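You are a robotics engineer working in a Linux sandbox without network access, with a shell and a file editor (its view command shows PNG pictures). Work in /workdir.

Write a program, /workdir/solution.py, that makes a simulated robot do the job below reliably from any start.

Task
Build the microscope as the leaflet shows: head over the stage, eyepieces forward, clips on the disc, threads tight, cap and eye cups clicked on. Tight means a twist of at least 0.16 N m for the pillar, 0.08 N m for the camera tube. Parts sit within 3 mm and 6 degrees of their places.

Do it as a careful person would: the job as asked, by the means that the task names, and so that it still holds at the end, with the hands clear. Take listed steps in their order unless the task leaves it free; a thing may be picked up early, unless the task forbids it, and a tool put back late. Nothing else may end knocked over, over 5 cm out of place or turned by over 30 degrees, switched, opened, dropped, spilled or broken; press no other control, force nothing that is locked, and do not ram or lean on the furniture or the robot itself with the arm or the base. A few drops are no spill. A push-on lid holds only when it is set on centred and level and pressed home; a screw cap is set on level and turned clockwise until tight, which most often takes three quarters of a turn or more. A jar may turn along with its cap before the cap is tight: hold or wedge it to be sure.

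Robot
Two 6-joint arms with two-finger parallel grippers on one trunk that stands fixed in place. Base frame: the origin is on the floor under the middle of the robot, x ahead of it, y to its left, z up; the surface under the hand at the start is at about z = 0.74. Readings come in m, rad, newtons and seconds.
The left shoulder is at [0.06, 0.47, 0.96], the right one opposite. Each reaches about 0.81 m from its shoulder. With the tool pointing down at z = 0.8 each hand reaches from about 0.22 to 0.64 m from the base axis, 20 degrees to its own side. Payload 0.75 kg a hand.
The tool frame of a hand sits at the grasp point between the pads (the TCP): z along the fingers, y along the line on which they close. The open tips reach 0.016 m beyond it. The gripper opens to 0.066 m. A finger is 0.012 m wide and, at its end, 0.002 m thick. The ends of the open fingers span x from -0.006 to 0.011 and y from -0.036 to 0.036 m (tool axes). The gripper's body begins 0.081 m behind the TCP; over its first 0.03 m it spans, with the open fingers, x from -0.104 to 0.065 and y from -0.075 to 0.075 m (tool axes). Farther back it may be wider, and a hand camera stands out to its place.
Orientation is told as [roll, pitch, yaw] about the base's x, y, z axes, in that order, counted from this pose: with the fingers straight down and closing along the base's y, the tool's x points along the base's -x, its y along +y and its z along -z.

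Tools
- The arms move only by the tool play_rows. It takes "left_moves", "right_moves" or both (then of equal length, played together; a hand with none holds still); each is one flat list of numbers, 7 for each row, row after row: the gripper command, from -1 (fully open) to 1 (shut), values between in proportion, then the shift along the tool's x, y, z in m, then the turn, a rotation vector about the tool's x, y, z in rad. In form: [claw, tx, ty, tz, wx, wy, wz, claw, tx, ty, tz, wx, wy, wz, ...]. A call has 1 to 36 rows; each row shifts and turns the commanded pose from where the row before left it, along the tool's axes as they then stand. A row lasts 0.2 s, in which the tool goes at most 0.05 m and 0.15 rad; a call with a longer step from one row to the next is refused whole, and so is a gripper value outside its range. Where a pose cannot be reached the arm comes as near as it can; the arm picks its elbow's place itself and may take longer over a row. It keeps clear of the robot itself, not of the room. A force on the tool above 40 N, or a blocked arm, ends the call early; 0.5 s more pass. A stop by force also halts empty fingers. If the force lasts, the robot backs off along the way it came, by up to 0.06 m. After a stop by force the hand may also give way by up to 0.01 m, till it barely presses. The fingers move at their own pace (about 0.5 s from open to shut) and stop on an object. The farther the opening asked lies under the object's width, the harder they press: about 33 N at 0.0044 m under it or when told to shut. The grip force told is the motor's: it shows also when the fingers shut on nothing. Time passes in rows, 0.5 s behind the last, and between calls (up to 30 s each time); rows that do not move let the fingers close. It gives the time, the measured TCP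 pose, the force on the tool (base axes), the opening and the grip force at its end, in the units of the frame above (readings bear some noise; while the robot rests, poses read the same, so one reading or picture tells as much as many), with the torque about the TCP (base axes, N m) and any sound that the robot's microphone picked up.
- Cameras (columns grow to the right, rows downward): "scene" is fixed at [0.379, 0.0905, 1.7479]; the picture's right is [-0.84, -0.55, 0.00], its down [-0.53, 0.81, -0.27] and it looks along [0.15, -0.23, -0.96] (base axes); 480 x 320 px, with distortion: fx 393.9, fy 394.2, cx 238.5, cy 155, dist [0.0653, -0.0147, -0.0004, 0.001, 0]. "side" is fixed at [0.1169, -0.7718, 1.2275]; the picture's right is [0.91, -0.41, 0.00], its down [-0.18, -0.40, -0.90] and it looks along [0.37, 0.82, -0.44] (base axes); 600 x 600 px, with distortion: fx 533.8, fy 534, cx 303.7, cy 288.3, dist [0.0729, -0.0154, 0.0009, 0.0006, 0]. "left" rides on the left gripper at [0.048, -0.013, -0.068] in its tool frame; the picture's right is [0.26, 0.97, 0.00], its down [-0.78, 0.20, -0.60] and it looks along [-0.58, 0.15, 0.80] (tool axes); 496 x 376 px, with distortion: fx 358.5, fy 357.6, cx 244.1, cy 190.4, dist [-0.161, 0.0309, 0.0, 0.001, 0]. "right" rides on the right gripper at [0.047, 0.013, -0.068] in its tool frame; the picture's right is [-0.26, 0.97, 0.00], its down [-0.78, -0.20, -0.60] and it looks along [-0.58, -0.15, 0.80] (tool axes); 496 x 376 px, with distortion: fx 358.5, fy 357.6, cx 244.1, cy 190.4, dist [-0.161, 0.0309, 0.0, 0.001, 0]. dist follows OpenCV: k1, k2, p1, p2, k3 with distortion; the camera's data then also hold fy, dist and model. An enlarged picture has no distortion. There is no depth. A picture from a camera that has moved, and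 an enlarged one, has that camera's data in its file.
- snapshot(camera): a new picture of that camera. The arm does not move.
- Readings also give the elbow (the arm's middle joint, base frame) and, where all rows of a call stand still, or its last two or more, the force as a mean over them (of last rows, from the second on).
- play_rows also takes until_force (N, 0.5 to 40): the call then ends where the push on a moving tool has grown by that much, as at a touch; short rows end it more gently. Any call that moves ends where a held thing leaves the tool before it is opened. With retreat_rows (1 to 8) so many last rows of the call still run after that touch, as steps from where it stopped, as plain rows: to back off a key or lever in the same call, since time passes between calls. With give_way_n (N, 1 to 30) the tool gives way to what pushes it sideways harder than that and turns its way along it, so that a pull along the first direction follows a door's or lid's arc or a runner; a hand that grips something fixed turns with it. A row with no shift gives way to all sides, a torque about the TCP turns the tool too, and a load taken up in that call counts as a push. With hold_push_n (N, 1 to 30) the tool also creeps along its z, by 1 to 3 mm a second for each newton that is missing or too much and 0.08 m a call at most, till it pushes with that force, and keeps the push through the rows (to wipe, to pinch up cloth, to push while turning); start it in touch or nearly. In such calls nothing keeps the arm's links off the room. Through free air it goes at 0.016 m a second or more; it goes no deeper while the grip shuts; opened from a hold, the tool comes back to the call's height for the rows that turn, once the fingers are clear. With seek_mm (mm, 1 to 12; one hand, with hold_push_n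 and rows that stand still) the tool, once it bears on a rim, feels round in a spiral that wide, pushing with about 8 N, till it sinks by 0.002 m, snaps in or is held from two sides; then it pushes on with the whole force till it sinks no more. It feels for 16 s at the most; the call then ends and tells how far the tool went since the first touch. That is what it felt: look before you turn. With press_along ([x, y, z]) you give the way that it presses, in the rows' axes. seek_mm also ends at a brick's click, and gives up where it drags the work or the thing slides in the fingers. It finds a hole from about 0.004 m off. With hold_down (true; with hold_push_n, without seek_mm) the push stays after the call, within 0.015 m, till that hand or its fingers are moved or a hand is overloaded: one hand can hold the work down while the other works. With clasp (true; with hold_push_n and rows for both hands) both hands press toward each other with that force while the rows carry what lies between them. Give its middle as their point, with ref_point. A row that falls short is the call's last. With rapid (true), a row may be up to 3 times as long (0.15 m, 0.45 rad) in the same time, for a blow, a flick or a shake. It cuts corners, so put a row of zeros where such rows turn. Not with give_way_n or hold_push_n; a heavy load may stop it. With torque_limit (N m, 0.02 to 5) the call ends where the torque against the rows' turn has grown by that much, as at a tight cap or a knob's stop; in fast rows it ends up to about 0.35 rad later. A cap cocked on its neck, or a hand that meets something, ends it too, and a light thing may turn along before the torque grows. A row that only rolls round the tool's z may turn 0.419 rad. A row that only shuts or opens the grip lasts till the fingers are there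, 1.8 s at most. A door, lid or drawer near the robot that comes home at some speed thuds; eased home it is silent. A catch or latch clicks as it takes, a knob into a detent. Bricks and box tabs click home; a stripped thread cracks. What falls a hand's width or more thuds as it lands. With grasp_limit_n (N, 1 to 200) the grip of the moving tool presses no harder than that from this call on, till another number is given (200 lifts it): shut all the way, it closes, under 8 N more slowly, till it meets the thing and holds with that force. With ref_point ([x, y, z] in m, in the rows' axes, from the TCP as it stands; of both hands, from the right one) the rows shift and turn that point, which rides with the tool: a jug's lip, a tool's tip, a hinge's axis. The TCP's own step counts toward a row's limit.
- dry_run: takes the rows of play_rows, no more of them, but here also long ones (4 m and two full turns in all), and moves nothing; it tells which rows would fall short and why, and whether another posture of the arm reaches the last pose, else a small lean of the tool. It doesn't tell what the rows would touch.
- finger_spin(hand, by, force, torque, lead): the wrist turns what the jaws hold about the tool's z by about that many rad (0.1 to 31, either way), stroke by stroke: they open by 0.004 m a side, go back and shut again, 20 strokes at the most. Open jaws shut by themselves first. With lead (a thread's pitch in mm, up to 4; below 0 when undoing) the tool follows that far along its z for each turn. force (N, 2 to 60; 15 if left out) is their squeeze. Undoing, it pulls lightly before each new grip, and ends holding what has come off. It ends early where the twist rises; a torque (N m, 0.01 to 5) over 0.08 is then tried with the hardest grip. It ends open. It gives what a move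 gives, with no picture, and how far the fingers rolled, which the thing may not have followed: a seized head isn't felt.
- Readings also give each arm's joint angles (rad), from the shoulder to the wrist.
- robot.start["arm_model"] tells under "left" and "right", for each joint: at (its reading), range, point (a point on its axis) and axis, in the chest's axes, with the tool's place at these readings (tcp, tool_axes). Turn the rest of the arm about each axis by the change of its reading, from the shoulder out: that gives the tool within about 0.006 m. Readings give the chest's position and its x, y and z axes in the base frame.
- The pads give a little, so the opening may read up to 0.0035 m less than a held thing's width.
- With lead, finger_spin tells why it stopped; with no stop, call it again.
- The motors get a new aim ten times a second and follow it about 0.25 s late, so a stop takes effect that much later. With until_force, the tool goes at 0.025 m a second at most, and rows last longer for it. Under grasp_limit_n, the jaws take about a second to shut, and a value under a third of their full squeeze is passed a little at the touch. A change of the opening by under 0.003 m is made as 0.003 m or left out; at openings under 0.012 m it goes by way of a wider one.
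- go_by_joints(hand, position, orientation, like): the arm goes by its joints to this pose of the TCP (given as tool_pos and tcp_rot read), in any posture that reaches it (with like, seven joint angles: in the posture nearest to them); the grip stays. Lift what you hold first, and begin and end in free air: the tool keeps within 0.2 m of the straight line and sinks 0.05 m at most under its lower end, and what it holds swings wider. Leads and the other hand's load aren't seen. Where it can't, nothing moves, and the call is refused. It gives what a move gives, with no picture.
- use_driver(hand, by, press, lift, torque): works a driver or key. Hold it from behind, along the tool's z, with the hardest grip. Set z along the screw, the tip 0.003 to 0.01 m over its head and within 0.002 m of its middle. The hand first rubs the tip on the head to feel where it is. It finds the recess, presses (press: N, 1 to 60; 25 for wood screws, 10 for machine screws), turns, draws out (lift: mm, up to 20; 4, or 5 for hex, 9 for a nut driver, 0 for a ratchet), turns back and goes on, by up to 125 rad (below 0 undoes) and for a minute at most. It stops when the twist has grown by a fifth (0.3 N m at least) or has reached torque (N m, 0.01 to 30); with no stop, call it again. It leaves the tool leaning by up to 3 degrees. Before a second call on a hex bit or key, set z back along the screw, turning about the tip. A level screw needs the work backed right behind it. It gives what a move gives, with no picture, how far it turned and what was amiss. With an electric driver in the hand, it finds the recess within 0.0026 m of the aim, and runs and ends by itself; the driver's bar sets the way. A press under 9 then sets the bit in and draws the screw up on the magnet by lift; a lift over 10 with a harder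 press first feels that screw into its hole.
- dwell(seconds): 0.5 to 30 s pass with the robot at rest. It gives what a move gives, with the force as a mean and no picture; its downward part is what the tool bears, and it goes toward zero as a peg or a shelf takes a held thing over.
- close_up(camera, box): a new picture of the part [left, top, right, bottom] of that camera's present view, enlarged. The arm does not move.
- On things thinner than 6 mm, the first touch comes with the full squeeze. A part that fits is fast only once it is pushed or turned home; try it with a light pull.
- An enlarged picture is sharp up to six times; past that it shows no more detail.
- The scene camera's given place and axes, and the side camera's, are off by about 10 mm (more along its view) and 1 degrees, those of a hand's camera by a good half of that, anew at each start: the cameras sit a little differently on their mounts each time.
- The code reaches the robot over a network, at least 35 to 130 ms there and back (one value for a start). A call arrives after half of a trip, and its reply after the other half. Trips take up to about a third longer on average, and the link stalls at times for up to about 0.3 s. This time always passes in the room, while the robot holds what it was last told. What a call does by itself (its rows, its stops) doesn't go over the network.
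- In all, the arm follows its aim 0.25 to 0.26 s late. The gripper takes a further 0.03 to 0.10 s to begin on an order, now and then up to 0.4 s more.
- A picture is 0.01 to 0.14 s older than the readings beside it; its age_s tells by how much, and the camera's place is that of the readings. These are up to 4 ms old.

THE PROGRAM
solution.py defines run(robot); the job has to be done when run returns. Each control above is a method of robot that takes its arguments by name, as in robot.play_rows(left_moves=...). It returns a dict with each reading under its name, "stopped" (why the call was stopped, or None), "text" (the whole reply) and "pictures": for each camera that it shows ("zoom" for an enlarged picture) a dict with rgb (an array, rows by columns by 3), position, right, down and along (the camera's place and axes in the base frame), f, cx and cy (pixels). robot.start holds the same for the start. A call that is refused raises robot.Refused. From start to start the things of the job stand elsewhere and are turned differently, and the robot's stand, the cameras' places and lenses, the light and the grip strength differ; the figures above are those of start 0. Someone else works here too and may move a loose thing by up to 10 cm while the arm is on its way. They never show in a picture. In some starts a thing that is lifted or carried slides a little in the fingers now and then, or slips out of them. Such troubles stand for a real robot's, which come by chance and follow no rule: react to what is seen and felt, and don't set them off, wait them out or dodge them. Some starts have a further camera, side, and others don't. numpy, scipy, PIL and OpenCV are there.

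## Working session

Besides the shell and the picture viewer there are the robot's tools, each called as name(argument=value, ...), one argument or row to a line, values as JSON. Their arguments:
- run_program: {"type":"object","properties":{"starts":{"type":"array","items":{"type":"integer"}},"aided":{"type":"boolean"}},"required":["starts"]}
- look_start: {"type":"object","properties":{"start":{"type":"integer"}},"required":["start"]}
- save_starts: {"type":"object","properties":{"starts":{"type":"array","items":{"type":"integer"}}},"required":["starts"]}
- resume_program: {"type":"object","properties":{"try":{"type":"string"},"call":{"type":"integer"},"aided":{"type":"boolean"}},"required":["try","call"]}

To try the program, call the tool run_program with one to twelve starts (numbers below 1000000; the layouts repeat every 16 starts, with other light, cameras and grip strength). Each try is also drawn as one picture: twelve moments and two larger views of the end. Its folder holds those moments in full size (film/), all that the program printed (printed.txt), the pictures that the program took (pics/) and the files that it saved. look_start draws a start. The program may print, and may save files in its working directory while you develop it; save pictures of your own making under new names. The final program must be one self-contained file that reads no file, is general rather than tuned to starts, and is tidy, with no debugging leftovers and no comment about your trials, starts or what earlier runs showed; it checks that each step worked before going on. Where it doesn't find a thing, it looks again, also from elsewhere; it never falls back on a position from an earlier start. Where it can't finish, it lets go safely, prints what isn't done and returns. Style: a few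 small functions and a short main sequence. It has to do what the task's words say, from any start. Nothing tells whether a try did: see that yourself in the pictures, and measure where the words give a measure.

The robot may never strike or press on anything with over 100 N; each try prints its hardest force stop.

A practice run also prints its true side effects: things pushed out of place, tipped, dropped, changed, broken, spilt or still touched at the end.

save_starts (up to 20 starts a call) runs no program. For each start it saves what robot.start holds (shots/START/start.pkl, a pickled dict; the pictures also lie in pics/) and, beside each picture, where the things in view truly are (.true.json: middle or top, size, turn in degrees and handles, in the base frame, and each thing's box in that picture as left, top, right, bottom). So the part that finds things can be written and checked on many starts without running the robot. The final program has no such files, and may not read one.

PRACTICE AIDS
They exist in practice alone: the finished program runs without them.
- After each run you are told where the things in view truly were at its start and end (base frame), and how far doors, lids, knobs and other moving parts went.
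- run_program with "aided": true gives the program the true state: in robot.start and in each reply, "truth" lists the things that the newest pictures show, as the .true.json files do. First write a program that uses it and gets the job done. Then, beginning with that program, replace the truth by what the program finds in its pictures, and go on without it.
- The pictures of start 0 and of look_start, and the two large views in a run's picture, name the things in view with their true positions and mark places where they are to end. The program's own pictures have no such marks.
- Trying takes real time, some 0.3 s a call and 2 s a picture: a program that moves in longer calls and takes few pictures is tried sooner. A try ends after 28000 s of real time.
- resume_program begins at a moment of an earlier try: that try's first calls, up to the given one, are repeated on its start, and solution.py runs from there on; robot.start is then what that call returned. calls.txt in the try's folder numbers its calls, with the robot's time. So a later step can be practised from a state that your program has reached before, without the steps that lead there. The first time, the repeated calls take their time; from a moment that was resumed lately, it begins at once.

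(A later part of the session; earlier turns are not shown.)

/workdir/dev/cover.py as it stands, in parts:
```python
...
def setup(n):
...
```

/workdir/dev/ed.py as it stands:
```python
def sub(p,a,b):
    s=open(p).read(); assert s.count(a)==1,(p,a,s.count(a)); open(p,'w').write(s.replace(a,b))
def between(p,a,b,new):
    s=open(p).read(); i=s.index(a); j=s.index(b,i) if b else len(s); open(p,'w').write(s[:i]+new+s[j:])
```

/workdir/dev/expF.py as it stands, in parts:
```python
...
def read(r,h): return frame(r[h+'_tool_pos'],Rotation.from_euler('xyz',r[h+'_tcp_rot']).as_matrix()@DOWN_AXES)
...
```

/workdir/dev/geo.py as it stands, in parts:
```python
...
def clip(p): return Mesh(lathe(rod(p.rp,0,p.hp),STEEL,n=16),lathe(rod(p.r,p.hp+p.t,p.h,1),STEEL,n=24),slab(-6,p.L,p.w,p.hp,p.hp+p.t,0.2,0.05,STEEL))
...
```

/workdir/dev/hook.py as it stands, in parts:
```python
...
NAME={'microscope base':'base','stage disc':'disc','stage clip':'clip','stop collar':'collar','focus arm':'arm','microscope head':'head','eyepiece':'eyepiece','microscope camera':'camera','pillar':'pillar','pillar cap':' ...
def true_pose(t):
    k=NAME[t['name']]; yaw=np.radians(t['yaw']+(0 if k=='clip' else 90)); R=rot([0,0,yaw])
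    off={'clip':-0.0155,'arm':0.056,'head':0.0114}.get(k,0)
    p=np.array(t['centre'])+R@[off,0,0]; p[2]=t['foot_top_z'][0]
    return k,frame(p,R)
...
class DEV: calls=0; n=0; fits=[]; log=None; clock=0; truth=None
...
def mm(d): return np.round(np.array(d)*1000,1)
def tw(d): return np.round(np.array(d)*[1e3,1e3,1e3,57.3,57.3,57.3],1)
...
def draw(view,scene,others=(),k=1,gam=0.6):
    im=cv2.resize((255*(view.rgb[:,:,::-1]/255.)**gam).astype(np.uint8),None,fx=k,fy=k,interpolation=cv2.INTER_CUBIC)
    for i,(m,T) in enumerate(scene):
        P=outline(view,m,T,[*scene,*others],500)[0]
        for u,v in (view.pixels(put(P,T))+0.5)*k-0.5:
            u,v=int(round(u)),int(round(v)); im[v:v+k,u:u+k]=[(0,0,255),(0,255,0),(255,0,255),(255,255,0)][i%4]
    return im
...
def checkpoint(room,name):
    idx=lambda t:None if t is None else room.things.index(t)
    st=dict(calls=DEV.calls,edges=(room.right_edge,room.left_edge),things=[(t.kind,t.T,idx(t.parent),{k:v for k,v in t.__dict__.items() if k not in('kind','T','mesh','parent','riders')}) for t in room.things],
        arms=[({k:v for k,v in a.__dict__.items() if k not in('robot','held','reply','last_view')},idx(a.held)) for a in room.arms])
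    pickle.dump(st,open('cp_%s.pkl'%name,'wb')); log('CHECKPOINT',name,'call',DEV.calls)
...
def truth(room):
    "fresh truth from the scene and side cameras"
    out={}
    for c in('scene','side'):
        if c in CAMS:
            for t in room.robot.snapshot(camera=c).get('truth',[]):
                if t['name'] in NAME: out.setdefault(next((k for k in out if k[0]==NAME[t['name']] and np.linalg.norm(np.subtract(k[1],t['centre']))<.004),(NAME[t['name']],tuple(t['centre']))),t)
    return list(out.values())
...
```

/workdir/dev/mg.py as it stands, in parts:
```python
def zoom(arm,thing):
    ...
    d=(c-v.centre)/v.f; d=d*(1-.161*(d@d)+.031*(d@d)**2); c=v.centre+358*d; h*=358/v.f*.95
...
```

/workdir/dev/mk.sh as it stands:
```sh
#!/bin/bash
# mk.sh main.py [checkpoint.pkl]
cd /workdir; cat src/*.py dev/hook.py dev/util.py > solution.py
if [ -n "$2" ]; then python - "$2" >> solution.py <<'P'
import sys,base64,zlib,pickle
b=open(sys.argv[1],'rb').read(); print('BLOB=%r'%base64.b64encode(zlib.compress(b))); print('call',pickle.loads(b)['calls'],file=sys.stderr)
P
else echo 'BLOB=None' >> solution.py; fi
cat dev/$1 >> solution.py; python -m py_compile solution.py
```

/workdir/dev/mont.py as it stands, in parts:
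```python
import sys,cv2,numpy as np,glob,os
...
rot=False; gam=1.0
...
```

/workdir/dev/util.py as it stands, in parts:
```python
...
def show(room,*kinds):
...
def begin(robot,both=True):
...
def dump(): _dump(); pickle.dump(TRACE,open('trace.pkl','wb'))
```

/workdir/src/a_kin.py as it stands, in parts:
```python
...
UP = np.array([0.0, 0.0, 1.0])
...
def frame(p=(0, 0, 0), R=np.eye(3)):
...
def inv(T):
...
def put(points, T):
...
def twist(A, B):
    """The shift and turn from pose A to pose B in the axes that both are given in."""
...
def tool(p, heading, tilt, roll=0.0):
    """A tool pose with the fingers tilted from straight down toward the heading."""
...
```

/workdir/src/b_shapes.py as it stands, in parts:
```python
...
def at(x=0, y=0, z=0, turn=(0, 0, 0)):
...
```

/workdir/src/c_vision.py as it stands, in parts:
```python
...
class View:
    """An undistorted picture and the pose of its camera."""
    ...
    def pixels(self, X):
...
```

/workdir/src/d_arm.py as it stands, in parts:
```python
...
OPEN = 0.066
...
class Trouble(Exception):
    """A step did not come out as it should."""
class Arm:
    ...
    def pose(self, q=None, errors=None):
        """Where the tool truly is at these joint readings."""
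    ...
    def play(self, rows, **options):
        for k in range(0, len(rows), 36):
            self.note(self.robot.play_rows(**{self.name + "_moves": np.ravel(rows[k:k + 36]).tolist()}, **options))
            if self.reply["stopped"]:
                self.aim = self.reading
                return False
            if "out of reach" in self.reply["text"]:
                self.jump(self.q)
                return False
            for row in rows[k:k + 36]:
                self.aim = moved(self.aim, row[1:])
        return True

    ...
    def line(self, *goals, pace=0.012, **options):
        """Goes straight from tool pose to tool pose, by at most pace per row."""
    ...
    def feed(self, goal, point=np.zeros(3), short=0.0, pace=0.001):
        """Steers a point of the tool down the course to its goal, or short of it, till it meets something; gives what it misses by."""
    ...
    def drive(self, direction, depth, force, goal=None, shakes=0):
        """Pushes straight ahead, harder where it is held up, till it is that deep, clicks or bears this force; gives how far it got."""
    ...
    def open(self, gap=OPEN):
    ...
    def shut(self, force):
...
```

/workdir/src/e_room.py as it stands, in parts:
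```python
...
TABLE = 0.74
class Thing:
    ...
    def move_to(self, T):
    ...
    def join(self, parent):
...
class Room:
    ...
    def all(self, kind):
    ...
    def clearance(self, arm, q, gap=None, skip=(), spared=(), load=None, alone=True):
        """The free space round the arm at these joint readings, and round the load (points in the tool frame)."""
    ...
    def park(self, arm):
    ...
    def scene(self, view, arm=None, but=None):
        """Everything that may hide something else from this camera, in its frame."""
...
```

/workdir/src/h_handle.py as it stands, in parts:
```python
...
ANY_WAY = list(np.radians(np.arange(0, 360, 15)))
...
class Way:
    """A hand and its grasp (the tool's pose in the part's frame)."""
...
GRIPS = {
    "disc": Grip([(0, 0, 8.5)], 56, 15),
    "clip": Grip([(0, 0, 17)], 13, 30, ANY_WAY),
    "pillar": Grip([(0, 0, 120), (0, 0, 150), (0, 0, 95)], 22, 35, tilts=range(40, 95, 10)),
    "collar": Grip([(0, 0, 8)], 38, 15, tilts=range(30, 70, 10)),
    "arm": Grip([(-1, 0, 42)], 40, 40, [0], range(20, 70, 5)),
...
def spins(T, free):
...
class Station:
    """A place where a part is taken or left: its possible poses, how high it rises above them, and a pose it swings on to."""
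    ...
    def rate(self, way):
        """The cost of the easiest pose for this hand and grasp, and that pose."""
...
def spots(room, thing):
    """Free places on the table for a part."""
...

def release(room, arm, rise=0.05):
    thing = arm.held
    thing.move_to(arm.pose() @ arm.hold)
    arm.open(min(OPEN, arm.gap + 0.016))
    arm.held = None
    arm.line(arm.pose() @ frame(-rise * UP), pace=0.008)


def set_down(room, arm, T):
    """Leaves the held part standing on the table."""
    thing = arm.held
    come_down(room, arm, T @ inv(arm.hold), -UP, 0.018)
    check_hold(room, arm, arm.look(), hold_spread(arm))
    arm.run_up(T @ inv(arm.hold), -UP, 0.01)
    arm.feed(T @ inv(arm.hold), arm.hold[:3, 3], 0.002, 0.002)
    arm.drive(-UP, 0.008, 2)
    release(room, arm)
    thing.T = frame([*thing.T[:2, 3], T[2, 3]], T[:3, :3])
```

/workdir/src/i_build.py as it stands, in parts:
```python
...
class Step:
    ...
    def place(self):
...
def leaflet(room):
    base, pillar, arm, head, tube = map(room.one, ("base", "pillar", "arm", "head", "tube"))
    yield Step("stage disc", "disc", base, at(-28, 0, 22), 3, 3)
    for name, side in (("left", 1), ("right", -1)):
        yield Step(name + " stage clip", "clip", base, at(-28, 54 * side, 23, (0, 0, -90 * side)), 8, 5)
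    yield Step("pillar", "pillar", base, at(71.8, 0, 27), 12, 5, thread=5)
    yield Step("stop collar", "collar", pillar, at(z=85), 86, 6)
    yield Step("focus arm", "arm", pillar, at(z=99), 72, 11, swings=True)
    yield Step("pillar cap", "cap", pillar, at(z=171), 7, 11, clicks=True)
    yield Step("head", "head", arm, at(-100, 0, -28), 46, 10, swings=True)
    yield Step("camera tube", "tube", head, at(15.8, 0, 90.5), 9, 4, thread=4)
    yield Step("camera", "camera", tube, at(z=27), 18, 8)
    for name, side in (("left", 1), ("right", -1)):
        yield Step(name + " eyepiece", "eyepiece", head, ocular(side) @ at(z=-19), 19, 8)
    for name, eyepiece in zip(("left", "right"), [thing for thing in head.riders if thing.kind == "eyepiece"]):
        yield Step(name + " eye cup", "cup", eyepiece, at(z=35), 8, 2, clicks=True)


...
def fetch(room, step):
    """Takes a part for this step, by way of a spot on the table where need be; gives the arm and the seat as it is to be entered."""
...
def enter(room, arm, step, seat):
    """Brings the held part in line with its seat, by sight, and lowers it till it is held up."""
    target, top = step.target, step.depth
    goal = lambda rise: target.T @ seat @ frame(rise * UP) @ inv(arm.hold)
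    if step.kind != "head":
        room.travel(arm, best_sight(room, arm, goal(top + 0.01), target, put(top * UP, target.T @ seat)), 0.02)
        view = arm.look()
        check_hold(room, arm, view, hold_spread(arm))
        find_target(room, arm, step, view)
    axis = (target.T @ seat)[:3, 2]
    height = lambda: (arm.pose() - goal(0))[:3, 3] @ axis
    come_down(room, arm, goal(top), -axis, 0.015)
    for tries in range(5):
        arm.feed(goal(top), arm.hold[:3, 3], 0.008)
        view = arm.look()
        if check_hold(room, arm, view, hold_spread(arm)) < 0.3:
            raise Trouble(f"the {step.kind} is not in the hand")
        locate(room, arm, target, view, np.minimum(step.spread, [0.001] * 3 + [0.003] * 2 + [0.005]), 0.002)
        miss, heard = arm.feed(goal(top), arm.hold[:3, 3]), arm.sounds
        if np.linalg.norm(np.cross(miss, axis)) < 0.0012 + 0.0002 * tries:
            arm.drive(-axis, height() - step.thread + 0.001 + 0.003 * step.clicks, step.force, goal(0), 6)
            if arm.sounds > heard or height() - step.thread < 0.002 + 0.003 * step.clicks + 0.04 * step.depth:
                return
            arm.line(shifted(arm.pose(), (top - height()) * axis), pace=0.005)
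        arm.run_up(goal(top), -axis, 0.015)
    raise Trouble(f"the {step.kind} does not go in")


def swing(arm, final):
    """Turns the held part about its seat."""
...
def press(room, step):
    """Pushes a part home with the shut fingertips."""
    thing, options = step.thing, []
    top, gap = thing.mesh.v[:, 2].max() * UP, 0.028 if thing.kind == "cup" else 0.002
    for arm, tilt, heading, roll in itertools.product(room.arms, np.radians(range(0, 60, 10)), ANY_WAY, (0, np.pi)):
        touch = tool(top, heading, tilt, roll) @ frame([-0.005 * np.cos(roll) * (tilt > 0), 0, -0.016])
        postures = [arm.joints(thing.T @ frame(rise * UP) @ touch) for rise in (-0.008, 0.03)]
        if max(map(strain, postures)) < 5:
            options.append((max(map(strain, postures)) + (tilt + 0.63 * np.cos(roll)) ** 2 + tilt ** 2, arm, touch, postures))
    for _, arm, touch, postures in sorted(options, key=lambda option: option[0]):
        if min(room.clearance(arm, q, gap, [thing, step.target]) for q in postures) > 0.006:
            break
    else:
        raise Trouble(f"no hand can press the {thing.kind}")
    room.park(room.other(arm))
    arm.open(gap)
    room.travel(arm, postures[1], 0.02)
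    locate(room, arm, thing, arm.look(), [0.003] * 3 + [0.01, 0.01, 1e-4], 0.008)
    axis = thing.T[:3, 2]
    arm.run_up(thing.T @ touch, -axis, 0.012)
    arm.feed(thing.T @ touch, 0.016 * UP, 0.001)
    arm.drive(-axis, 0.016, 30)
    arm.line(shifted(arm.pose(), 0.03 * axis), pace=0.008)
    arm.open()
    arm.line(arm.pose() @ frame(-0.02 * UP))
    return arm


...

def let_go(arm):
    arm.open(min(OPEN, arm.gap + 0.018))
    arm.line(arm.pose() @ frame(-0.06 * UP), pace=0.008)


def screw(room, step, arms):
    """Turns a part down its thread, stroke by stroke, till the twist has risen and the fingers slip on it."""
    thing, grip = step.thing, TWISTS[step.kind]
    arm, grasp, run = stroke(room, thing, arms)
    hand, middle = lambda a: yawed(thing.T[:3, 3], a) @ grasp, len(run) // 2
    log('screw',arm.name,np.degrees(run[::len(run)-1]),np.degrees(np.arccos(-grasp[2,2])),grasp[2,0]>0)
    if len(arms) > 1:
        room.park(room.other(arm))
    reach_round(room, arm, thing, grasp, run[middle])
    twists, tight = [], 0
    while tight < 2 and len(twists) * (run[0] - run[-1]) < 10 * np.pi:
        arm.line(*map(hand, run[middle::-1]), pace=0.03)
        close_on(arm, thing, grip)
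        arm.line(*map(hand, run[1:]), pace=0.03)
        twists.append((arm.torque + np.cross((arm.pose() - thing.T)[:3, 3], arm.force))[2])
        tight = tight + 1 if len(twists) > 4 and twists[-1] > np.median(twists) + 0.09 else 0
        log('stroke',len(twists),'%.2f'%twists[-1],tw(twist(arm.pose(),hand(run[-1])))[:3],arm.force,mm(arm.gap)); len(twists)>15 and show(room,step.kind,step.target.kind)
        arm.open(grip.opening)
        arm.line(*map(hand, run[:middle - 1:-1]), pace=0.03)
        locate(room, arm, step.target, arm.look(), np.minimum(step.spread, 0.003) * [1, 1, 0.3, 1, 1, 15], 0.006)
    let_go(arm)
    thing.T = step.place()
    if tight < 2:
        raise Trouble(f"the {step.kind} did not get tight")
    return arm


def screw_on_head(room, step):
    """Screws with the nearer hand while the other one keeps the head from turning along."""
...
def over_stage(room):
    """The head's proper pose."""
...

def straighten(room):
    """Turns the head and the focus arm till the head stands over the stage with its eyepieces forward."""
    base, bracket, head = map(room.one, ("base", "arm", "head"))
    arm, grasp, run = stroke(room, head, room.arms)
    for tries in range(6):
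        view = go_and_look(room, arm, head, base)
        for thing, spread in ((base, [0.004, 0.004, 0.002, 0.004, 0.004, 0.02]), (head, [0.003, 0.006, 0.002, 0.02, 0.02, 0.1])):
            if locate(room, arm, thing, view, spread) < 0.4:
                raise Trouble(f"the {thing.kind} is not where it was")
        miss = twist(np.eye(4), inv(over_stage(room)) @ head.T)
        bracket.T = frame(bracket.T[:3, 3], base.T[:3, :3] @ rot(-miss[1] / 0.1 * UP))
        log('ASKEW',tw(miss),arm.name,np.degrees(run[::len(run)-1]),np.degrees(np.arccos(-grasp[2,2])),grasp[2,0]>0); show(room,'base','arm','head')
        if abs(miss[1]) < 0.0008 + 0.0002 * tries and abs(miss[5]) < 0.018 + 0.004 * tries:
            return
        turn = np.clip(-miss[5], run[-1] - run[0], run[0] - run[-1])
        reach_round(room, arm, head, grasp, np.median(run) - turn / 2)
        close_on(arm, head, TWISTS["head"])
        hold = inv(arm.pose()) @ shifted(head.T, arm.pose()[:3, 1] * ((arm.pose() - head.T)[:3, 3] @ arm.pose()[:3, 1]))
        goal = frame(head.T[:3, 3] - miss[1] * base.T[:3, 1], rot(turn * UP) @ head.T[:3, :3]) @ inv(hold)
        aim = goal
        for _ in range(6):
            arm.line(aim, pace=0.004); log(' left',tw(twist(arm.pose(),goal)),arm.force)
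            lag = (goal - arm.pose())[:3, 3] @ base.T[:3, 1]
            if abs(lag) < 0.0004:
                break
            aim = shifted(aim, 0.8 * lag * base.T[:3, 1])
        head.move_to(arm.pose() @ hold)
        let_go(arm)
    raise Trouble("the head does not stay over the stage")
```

```bash
cd /workdir; grep -H "left the tool" runs/*/log.txt | cut -c1-110; ls -ld --time-style=full-iso runs/03[5-7]_*/log.txt runs/03[5-7]_*/film.png | awk '{print $7,$9}'; grep -h "errors" runs/03[4-7]_*/log.txt | cut -c1-200
```

```text
runs/033_start4/log.txt:[402 538s] STOPPED play_rows stopped in row 8 (left hand): the held thing left the too
runs/047_start13/log.txt:[1274 1725s] STOPPED play_rows stopped in row 2 (right hand): the held thing left the
runs/048_start13/log.txt:[1274 1726s] STOPPED play_rows stopped in row 2 (right hand): the held thing left the
00:00:00.000000000 runs/035_start0/film.png
00:00:00.000000000 runs/036_start0/film.png
01:31:39.652341060 runs/036_start0/log.txt
00:00:00.000000000 runs/036_start13/film.png
01:31:41.256341128 runs/036_start13/log.txt
00:00:00.000000000 runs/036_start5/film.png
01:31:37.428340967 runs/036_start5/log.txt
00:00:00.000000000 runs/037_start0/film.png
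01:36:46.844354017 runs/037_start0/log.txt
00:00:00.000000000 runs/037_start13/film.png
01:47:33.744381302 runs/037_start13/log.txt
00:00:00.000000000 runs/037_start5/film.png
01:37:45.996356512 runs/037_start5/log.txt
[23 59s] errors [ 0.19  0.26 -0.26 -0.01  2.05  4.04 -0.01 -0.04 -0.07] [ 2.8 -0.6 -0.4] [ 3.8  0.3  0.4 -0.2 -0.   0.5]
[43 115s] errors [-0.48  0.03 -0.05  3.3   1.42 -1.28 -0.01 -0.05  0.01] [ 6.  -6.  -0.5] [ 4.4  3.7 -6.8 -0.   0.1  0.4]
[23 61s] errors [ 1.41 -0.87  1.42 -3.83  0.84 -2.55  0.05 -0.19  0.13] [4.6 1.2 1.1] [ 4.2 -0.5  0.8 -0.   0.2  0.2]
[43 114s] errors [ 1.15 -0.07 -0.49 -2.27  2.71  1.    0.01  0.03  0.1 ] [10.2 -1.9 -3.1] [ 3.9  1.   0.3 -0.1  0.   0.1]
[23 67s] errors [ 0.63 -0.31 -0.19 -2.24  2.71 -0.1   0.04 -0.05 -0.22] [ 9.3  1.8 -2.2] [ 4.1 -0.4 -2.   0.1  0.2 -0.2]
[43 124s] errors [-0.18 -0.07  0.39 -0.1  -0.71  0.42 -0.01  0.01  0.17] [-1.2  1.3  0.4] [ 3.8 -0.1  1.3 -0.   0.1  0.1]
[23 58s] errors [ 0.19  0.3  -0.09 -0.07  2.05  4.03 -0.02 -0.07  0.04] [ 2.7 -0.4 -0.8] [ 3.2  0.1  0.4 -0.2 -0.   0.5]
[43 114s] errors [-0.63 -0.41  0.21  3.42  1.29 -1.49  0.01 -0.02  0.05] [ 5.9 -4.8 -1. ] [ 2.4  0.3 -1.1  0.3  0.  -0.5]
[23 61s] errors [ 1.52 -0.18  0.98 -3.8   0.87 -2.46  0.01 -0.16  0.07] [3.1 0.6 3.2] [ 4.2  0.1  0.8 -0.   0.   0.2]
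[43 115s] errors [ 0.99 -0.09 -0.07 -2.29  2.67  0.82  0.02 -0.06  0.04] [ 9.1 -0.5 -2.7] [ 3.9  0.3  0.2 -0.1 -0.   0.1]
[23 66s] errors [ 0.66  0.37  0.29 -2.22  2.78 -0.03 -0.02 -0.19 -0.15] [ 8.3  1.9 -0.9] [ 3.9  0.4 -0.3  0.3 -0.  -0.3]
[43 123s] errors [-0.07 -0.02  0.76 -0.15 -0.93  0.55 -0.01 -0.05  0.26] [-1.1  0.2  3.3] [ 3.4  0.1  2.8 -0.2  0.   0.1]
[23 58s] errors [ 0.24  0.43 -0.01 -0.13  2.11  4.12 -0.02 -0.12 -0.12] [ 2.8 -0.9 -0.8] [ 3.7  0.2 -0.4 -0.2 -0.   0.5]
[43 115s] errors [-0.64 -0.4   0.02  3.39  1.35 -1.49  0.01  0.01  0.01] [ 6.  -4.4 -1.3] [ 3.   0.3 -1.3  0.2 -0.  -0.5]
[23 61s] errors [ 1.44 -1.02  1.21 -3.81  0.85 -2.56  0.06 -0.16  0.06] [4.1 1.  0.2] [ 4.  -0.2 -0.1 -0.1  0.   0.2]
[43 114s] errors [ 0.96  0.46 -0.84 -2.28  2.74  0.89 -0.01  0.06  0.02] [ 8.5 -0.8 -2.3] [ 4.3  1.  -0.5 -0.1 -0.   0.1]
[23 67s] errors [ 0.79  0.11 -0.28 -2.27  2.73  0.14  0.   -0.03 -0.12] [ 7.7  0.7 -0.7] [ 4.3  0.6 -0.6  0.3 -0.  -0.3]
[43 124s] errors [-0.04 -0.72  0.44 -0.1  -0.85  0.55  0.04  0.08  0.26] [0.3 0.9 0.9] [ 3.9  0.2  1.7 -0.1 -0.   0.1]
```

```bash
cd /workdir; python - <<'E'
import glob,cv2,json,collections
c=collections.Counter()
for f in glob.glob('runs/*/pics/*zoom.png')[::7]:
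    j=json.load(open(f[:-3]+'json')); c[(j.get('camera'),cv2.imread(f).shape)]+=1
print(c); print(j)
import pickle,numpy as np
for n in range(16):
    s=pickle.load(open('shots/%d/start.pkl'%n,'rb')); p=s['pictures']['scene']; print(n,np.round(p['position'],2),np.round(p['along'],2),round(p['f']),p['rgb'].shape, np.round(s['left_tool_pos'],2),np.round(s['right_tool_pos'],2))
E
```

```text
Counter({(None, (375, 496, 3)): 147, (None, (600, 600, 3)): 22, (None, (320, 480, 3)): 7})
{'position': [0.2631, -0.1975, 0.8683], 'right': [-0.0242, 0.9958, -0.0887], 'down': [0.9885, 0.0371, 0.1467], 'along': [0.1493, -0.0841, -0.9852], 'f': 310.4, 'cx': 244.3, 'cy': 190.1, 'age_s': 0.017}
0 [0.38 0.09 1.75] [ 0.15 -0.23 -0.96] 394 (320, 480, 3) [0.28 0.08 1.08] [ 0.37 -0.2   1.02]
1 [ 0.01 -0.14  2.01] [ 0.37  0.05 -0.93] 436 (320, 480, 3) [0.34 0.08 1.03] [ 0.35 -0.23  1.07]
2 [0.36 0.14 1.74] [ 0.14 -0.07 -0.99] 272 (320, 480, 3) [0.32 0.14 1.01] [ 0.33 -0.12  1.01]
3 [0.24 0.24 2.07] [ 0.2  -0.23 -0.95] 436 (320, 480, 3) [0.34 0.09 1.01] [ 0.35 -0.23  1.06]
4 [ 0.08 -0.01  2.05] [ 0.29 -0.03 -0.96] 436 (320, 480, 3) [0.29 0.05 1.08] [ 0.37 -0.19  1.01]
5 [ 0.17 -0.11  1.71] [ 0.3   0.05 -0.95] 314 (320, 480, 3) [0.29 0.04 1.08] [ 0.35 -0.23  1.  ]
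6 [ 0.38 -0.17  1.76] [ 0.1   0.15 -0.98] 409 (320, 480, 3) [0.34 0.1  1.04] [ 0.35 -0.22  1.  ]
7 [0.17 0.04 1.71] [ 0.29 -0.08 -0.95] 303 (320, 480, 3) [0.28 0.08 1.05] [ 0.3  -0.19  1.08]
8 [0.14 0.02 1.71] [ 0.33 -0.09 -0.94] 329 (320, 480, 3) [0.34 0.11 1.02] [ 0.42 -0.31  1.02]
9 [ 0.29 -0.07  1.74] [ 0.16  0.03 -0.99] 288 (320, 480, 3) [0.33 0.12 1.  ] [ 0.43 -0.31  1.03]
10 [ 0.27 -0.23  1.7 ] [ 0.23  0.23 -0.95] 376 (320, 480, 3) [0.28 0.08 1.05] [ 0.45 -0.27  0.98]
11 [ 0.33 -0.16  1.75] [ 0.16  0.06 -0.98] 302 (320, 480, 3) [0.33 0.12 0.98] [ 0.4  -0.29  1.02]
12 [0.32 0.07 1.74] [ 0.16 -0.1  -0.98] 304 (320, 480, 3) [0.28 0.07 1.09] [ 0.31 -0.18  1.09]
13 [ 0.16 -0.04  1.71] [ 0.29 -0.01 -0.96] 309 (320, 480, 3) [0.28 0.07 1.06] [ 0.37 -0.19  1.02]
14 [0.3  0.06 1.74] [ 0.19 -0.11 -0.97] 301 (320, 480, 3) [0.35 0.06 1.02] [ 0.36 -0.21  1.06]
15 [ 0.27 -0.16  1.74] [ 0.22  0.15 -0.96] 336 (320, 480, 3) [0.28 0.07 1.07] [ 0.35 -0.22  1.03]
```

```bash
cd /workdir
cat > /tmp/e.py <<'E'
exec(open('dev/ed.py').read())
sub('src/d_arm.py','''            if self.reply["stopped"]:
                self.aim = self.reading
                return False
''','''            if self.reply["stopped"]:
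                self.aim = self.reading
                if self.held is not None and "left the tool" in self.reply["stopped"]:
                    self.held.T, lost, self.held = self.pose() @ self.hold, self.held, None
                    raise Trouble(f"the {lost.kind} slipped out of the fingers")
                return False
''')
sub('src/h_handle.py','''    thing = arm.held
    thing.move_to(arm.pose() @ arm.hold)
    arm.open(min(OPEN, arm.gap + 0.016))
    arm.held = None
    arm.line(arm.pose() @ frame(-rise * UP), pace=0.008)
''','''    if arm.held is not None:
        arm.held.move_to(arm.pose() @ arm.hold)
    arm.held = None
    arm.open(min(OPEN, arm.gap + 0.017))
    arm.line(arm.pose() @ frame(-rise * UP), pace=0.008)
''')
sub('src/h_handle.py','def release(room, arm, rise=0.05):','def let_go(arm, rise=0.055):')
sub('src/h_handle.py','    release(room, arm)\n','    let_go(arm)\n')
between('src/i_build.py','def let_go(arm):','def screw(','')
sub('src/i_build.py','at(z=171), 7, 11, clicks=True)','at(z=171), 7, 5, clicks=True)')
sub('src/i_build.py','at(z=35), 8, 2, clicks=True)','at(z=35), 8, 5, clicks=True)')
sub('src/i_build.py','''        arm.feed(goal(top), arm.hold[:3, 3], 0.008)
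''','''        arm.feed(goal(top), arm.hold[:3, 3], 0.007)
        if step.kind == "cup":
            arm.shut(40)
''')
sub('src/i_build.py','''            arm.drive(-axis, height() - step.thread + 0.001 + 0.003 * step.clicks, step.force, goal(0), 6)
            if arm.sounds > heard or height() - step.thread < 0.002 + 0.003 * step.clicks + 0.04 * step.depth:
                return
''','''            arm.drive(-axis, height() - step.thread + 0.001 - 0.002 * step.clicks, step.force, goal(0), 6)
            if arm.sounds > heard or height() - step.thread < 0.002 + 0.002 * step.clicks + 0.04 * step.depth:
                if step.clicks and arm.sounds == heard:
                    arm.drive(-axis, height() + 0.004, 25)
                step.done = arm.sounds > heard
                return
''')
sub('src/i_build.py','0.028 if thing.kind == "cup" else 0.002','0.026 if thing.kind == "cup" else 0.002')
sub('src/i_build.py','''    for arm, tilt, heading, roll in itertools.product(room.arms, np.radians(range(0, 60, 10)), ANY_WAY, (0, np.pi)):''',
 '''    tilts = np.radians((0, 5) if thing.kind == "cup" else range(0, 60, 10))
    for arm, tilt, heading, roll in itertools.product(room.arms, tilts, ANY_WAY, (0, np.pi)):''')
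sub('src/i_build.py','''        touch = tool(top, heading, tilt, roll) @ frame([-0.005 * np.cos(roll) * (tilt > 0), 0, -0.016])''','''        touch = tool(top, heading, tilt, roll) @ frame([-0.005 * np.cos(roll) * (tilt > 0.1), 0, -0.016])''')
sub('src/i_build.py','    arm.drive(-axis, 0.016, 30)\n','    arm.drive(-axis, 0.025, 30)\n')
open('src/g_survey.py','w').write('''

# ---------------------------------------------------------------- finding the things with the scene camera

AREA = np.array([[0.17, -0.38], [0.8, 0.42]])


def overview(room):
    """A plan view of the work place at 1 mm a pixel, joined from enlarged parts of the scene camera's picture."""
    whole = View(room.robot.start["pictures"]["scene"])
    x, y, z = whole.T[:3, 3]
    size = np.rint(1000 * (AREA[1] - AREA[0])[::-1]).astype(int)
    plan_view = View({"position": [x, y, z], "right": [0, -1, 0], "down": [-1, 0, 0], "along": -UP, "f": 1000 * (z - TABLE),
                      "cx": 1000 * (AREA[1, 1] - y), "cy": 1000 * (AREA[1, 0] - x), "rgb": np.zeros((*size[::-1], 3), np.uint8)})
    grid = np.array([(a, b, TABLE) for a in np.linspace(*AREA[:, 0], 12) for b in np.linspace(*AREA[:, 1], 12)])
    wanted = np.clip(whole.pixels(put(grid, inv(whole.T))), 0, whole.size)
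    tile = whole.size * whole.f / plan_view.f * 1.1
    low, high = np.maximum(wanted.min(0) - 3, 0), np.minimum(wanted.max(0) + 3, whole.size)
    rays = lambda view: view.T[:3, :3] @ [[1, 0, -view.centre[0]], [0, 1, -view.centre[1]], [0, 0, view.f]]
    for corner in itertools.product(*map(np.linspace, low, high - tile, np.ceil((high - low) / (tile - 5)).astype(int))):
        if ((wanted > corner) & (wanted < corner + tile)).all(1).any():
            part = View(room.robot.close_up(camera="scene", box=[int(a) for a in (*corner, *corner + tile)])["pictures"]["zoom"])
            cv2.warpPerspective(part.rgb, np.linalg.solve(rays(plan_view), rays(part)), size, plan_view.rgb, borderMode=cv2.BORDER_TRANSPARENT)
    return plan_view
''')
open('src/j_main.py','w').write('''

# ---------------------------------------------------------------- the whole job

def put_aside(room, arm):
    """Leaves what the hand holds standing on the table."""
    thing, way = arm.held, Way(arm, 0, inv(arm.hold))
    stations = [Station(room, thing, spins(T, GRIPS[thing.kind].headings is None), 0.03, [thing])
                for T in itertools.islice(spots(room, thing), 40)]
    _, T = min((station.rate(way) for station in stations), key=lambda rated: rated[0], default=(0, None))
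    if T is None:
        raise Trouble(f"there is no room to put the {thing.kind} down")
    set_down(room, arm, T)


def hands_clear(room):
    """Empties both hands and takes them out of the way."""
    for arm in sorted(room.arms, key=lambda arm: arm.held is not None):
        if arm.held is None and arm.gap < OPEN - 0.002 and room.clearance(arm, arm.q) < 0.015:
            let_go(arm)
    for arm in sorted(room.arms, key=lambda arm: -arm.reading[2, 3]):
        if arm.held is not None:
            put_aside(room, arm)
        room.park(arm)


def fit_part(room, step):
    """Fetches the part, leaves it on its seat and checks that it sits there."""
    arm, seat = fetch(room, step)
    enter(room, arm, step, seat)
    if step.swings:
        swing(arm, over_stage(room) if step.kind == "head" else step.place())
    let_go(arm)
    miss = offset(room, arm, step)
    step.thing.join(step.target)


def secure(room, step):
    """Tightens the part's thread, or presses it till it clicks."""
    if step.kind == "pillar":
        screw(room, step, room.arms)
    elif step.kind == "tube":
        screw_on_head(room, step)
    elif step.clicks and not step.done:
        offset(room, press(room, step), step)
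    if step.name in ("head", "camera tube", "right eyepiece", "right eye cup"):
        straighten(room, 1 + (step.kind != "cup"))
    step.done = True


def carry_out(room, step):
    """Does one step of the leaflet, beginning anew whenever something goes amiss."""
    for _ in range(5):
        try:
            hands_clear(room)
            if step.thing is None or step.thing.parent is None:
                review(room)
                step.thing = step.thing or next(thing for thing in room.all(step.kind) if thing.parent is None)
                fit_part(room, step)
            return secure(room, step)
        except Trouble as trouble:
            print(f"{step.name}: {trouble}")
    raise Trouble(f"the {step.name} could not be fitted")
''')
sub('src/i_build.py','def straighten(room):','def straighten(room, slack):')
sub('src/i_build.py','if abs(miss[1]) < 0.0008 + 0.0002 * tries and abs(miss[5]) < 0.018 + 0.004 * tries:','if abs(miss[1]) < slack * (0.0008 + 0.0002 * tries) and abs(miss[5]) < slack * (0.018 + 0.004 * tries):')
sub('src/i_build.py',"; len(twists)>15 and show(room,step.kind,step.target.kind)","")
E
python /tmp/e.py
cat > dev/m12.py <<'E'
def review(room):
    v=overview(room); tr=truth(room); cv2.imwrite('o%04d.png'%DEV.calls,v.rgb[:,:,::-1])
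    pickle.dump(dict(T=v.T,f=v.f,c=v.centre,truth=tr,things=[(t.kind,t.T,t.parent is not None) for t in room.things]),open('o%04d.pkl'%DEV.calls,'wb'))
    for thing in room.things:
        if thing.parent is None and thing.kind not in('foot','cradle'):
            c=[(true_pose(t)[1],t) for t in tr if NAME[t['name']]==thing.kind]
            c=[x for x in c if not any(o is not thing and o.kind==thing.kind and np.linalg.norm((o.T-x[0])[:3,3])<.02 for o in room.things)]
            if not c: log('NOT SEEN',thing.kind); continue
            T,t=min(c,key=lambda x:np.linalg.norm((x[0]-thing.T)[:3,3]))
            if np.linalg.norm((T-thing.T)[:3,3])>.008:
                log('MOVED',thing.kind,mm(thing.T[:3,3]),'->',mm(T[:3,3]),'dyaw',tw(twist(thing.T,T))[5],'tilt',t['tilt']); thing.move_to(T)
                if t['tilt']>20: raise RuntimeError('toppled '+thing.kind)
def print(*a): log('PRINT',*a) if a and isinstance(a[0],str) and not a[0].startswith('[') else _print(*a)
import builtins
def log(*a):
    if DEV.log is None: DEV.log=open('log.txt','w')
    builtins.print('[%d %.0fs]'%(DEV.calls,DEV.clock),*a,file=DEV.log,flush=True)
_offset=offset
def offset(room,arm,step):
    m=_offset(room,arm,step); log('OFFSET',step.kind,tw(m)); show(room,step.kind,step.target.kind); return m
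def main(robot):
    room=begin(robot)
    for step in leaflet(room):
        if sum(t.kind==step.kind for t in step.target.riders)<1+step.name.startswith('right') and not(step.kind=='cup' and step.target.riders):
            log('==== STEP',step.name); carry_out(room,step); checkpoint(room,step.name.replace(' ','_'))
    hands_clear(room); log('FINISHED'); show(room,*NAME.values())
E
sed -i 's/^def print(\*a).*/def print(*a): log("PRINT",*a)/' dev/m12.py
bash dev/mk.sh m12.py; grep -n "release(" src/*.py
```

```text
(no output)
```

```bash
cd /workdir; cat > dev/t.py <<'E'
exec(open('dev/off.py').read())
for n in (0,1,2,10):
    room=setup(n); p=room.robot.start['pictures']['scene']; cnt=[]
    def close_up(camera,box):
        l,t,r,b=box; k=480/(r-l); cnt.append(box)
        return dict(pictures=dict(zoom=dict(p,rgb=cv2.resize(p['rgb'][t:b,l:r],(480,320)),f=p['f']*k,cx=(p['cx']-l+.5)*k-.5,cy=(p['cy']-t+.5)*k-.5)))
    room.robot.close_up=close_up
    v=overview(room); print(cnt)
    cv2.imwrite('pics/o%d.png'%n,draw(v,room.scene(v)))
E
python dev/t.py; python dev/mont.py a 2 600 pics/o{0,1,2,10}.png
```

```text
[[16, 37, 222, 175], [16, 110, 222, 247], [16, 182, 222, 320], [198, 37, 404, 175], [198, 110, 404, 247], [198, 182, 404, 320]]
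[[52, 59, 234, 180], [52, 166, 234, 286], [164, 59, 345, 180], [164, 166, 345, 286]]
[[117, 36, 261, 131], [117, 113, 261, 209], [117, 190, 261, 286], [247, 36, 391, 131], [247, 113, 391, 209], [247, 190, 391, 286]]
[[43, 0, 249, 137], [43, 91, 249, 228], [43, 182, 249, 320], [216, 0, 422, 137], [216, 91, 422, 228], [216, 182, 422, 320]]
```

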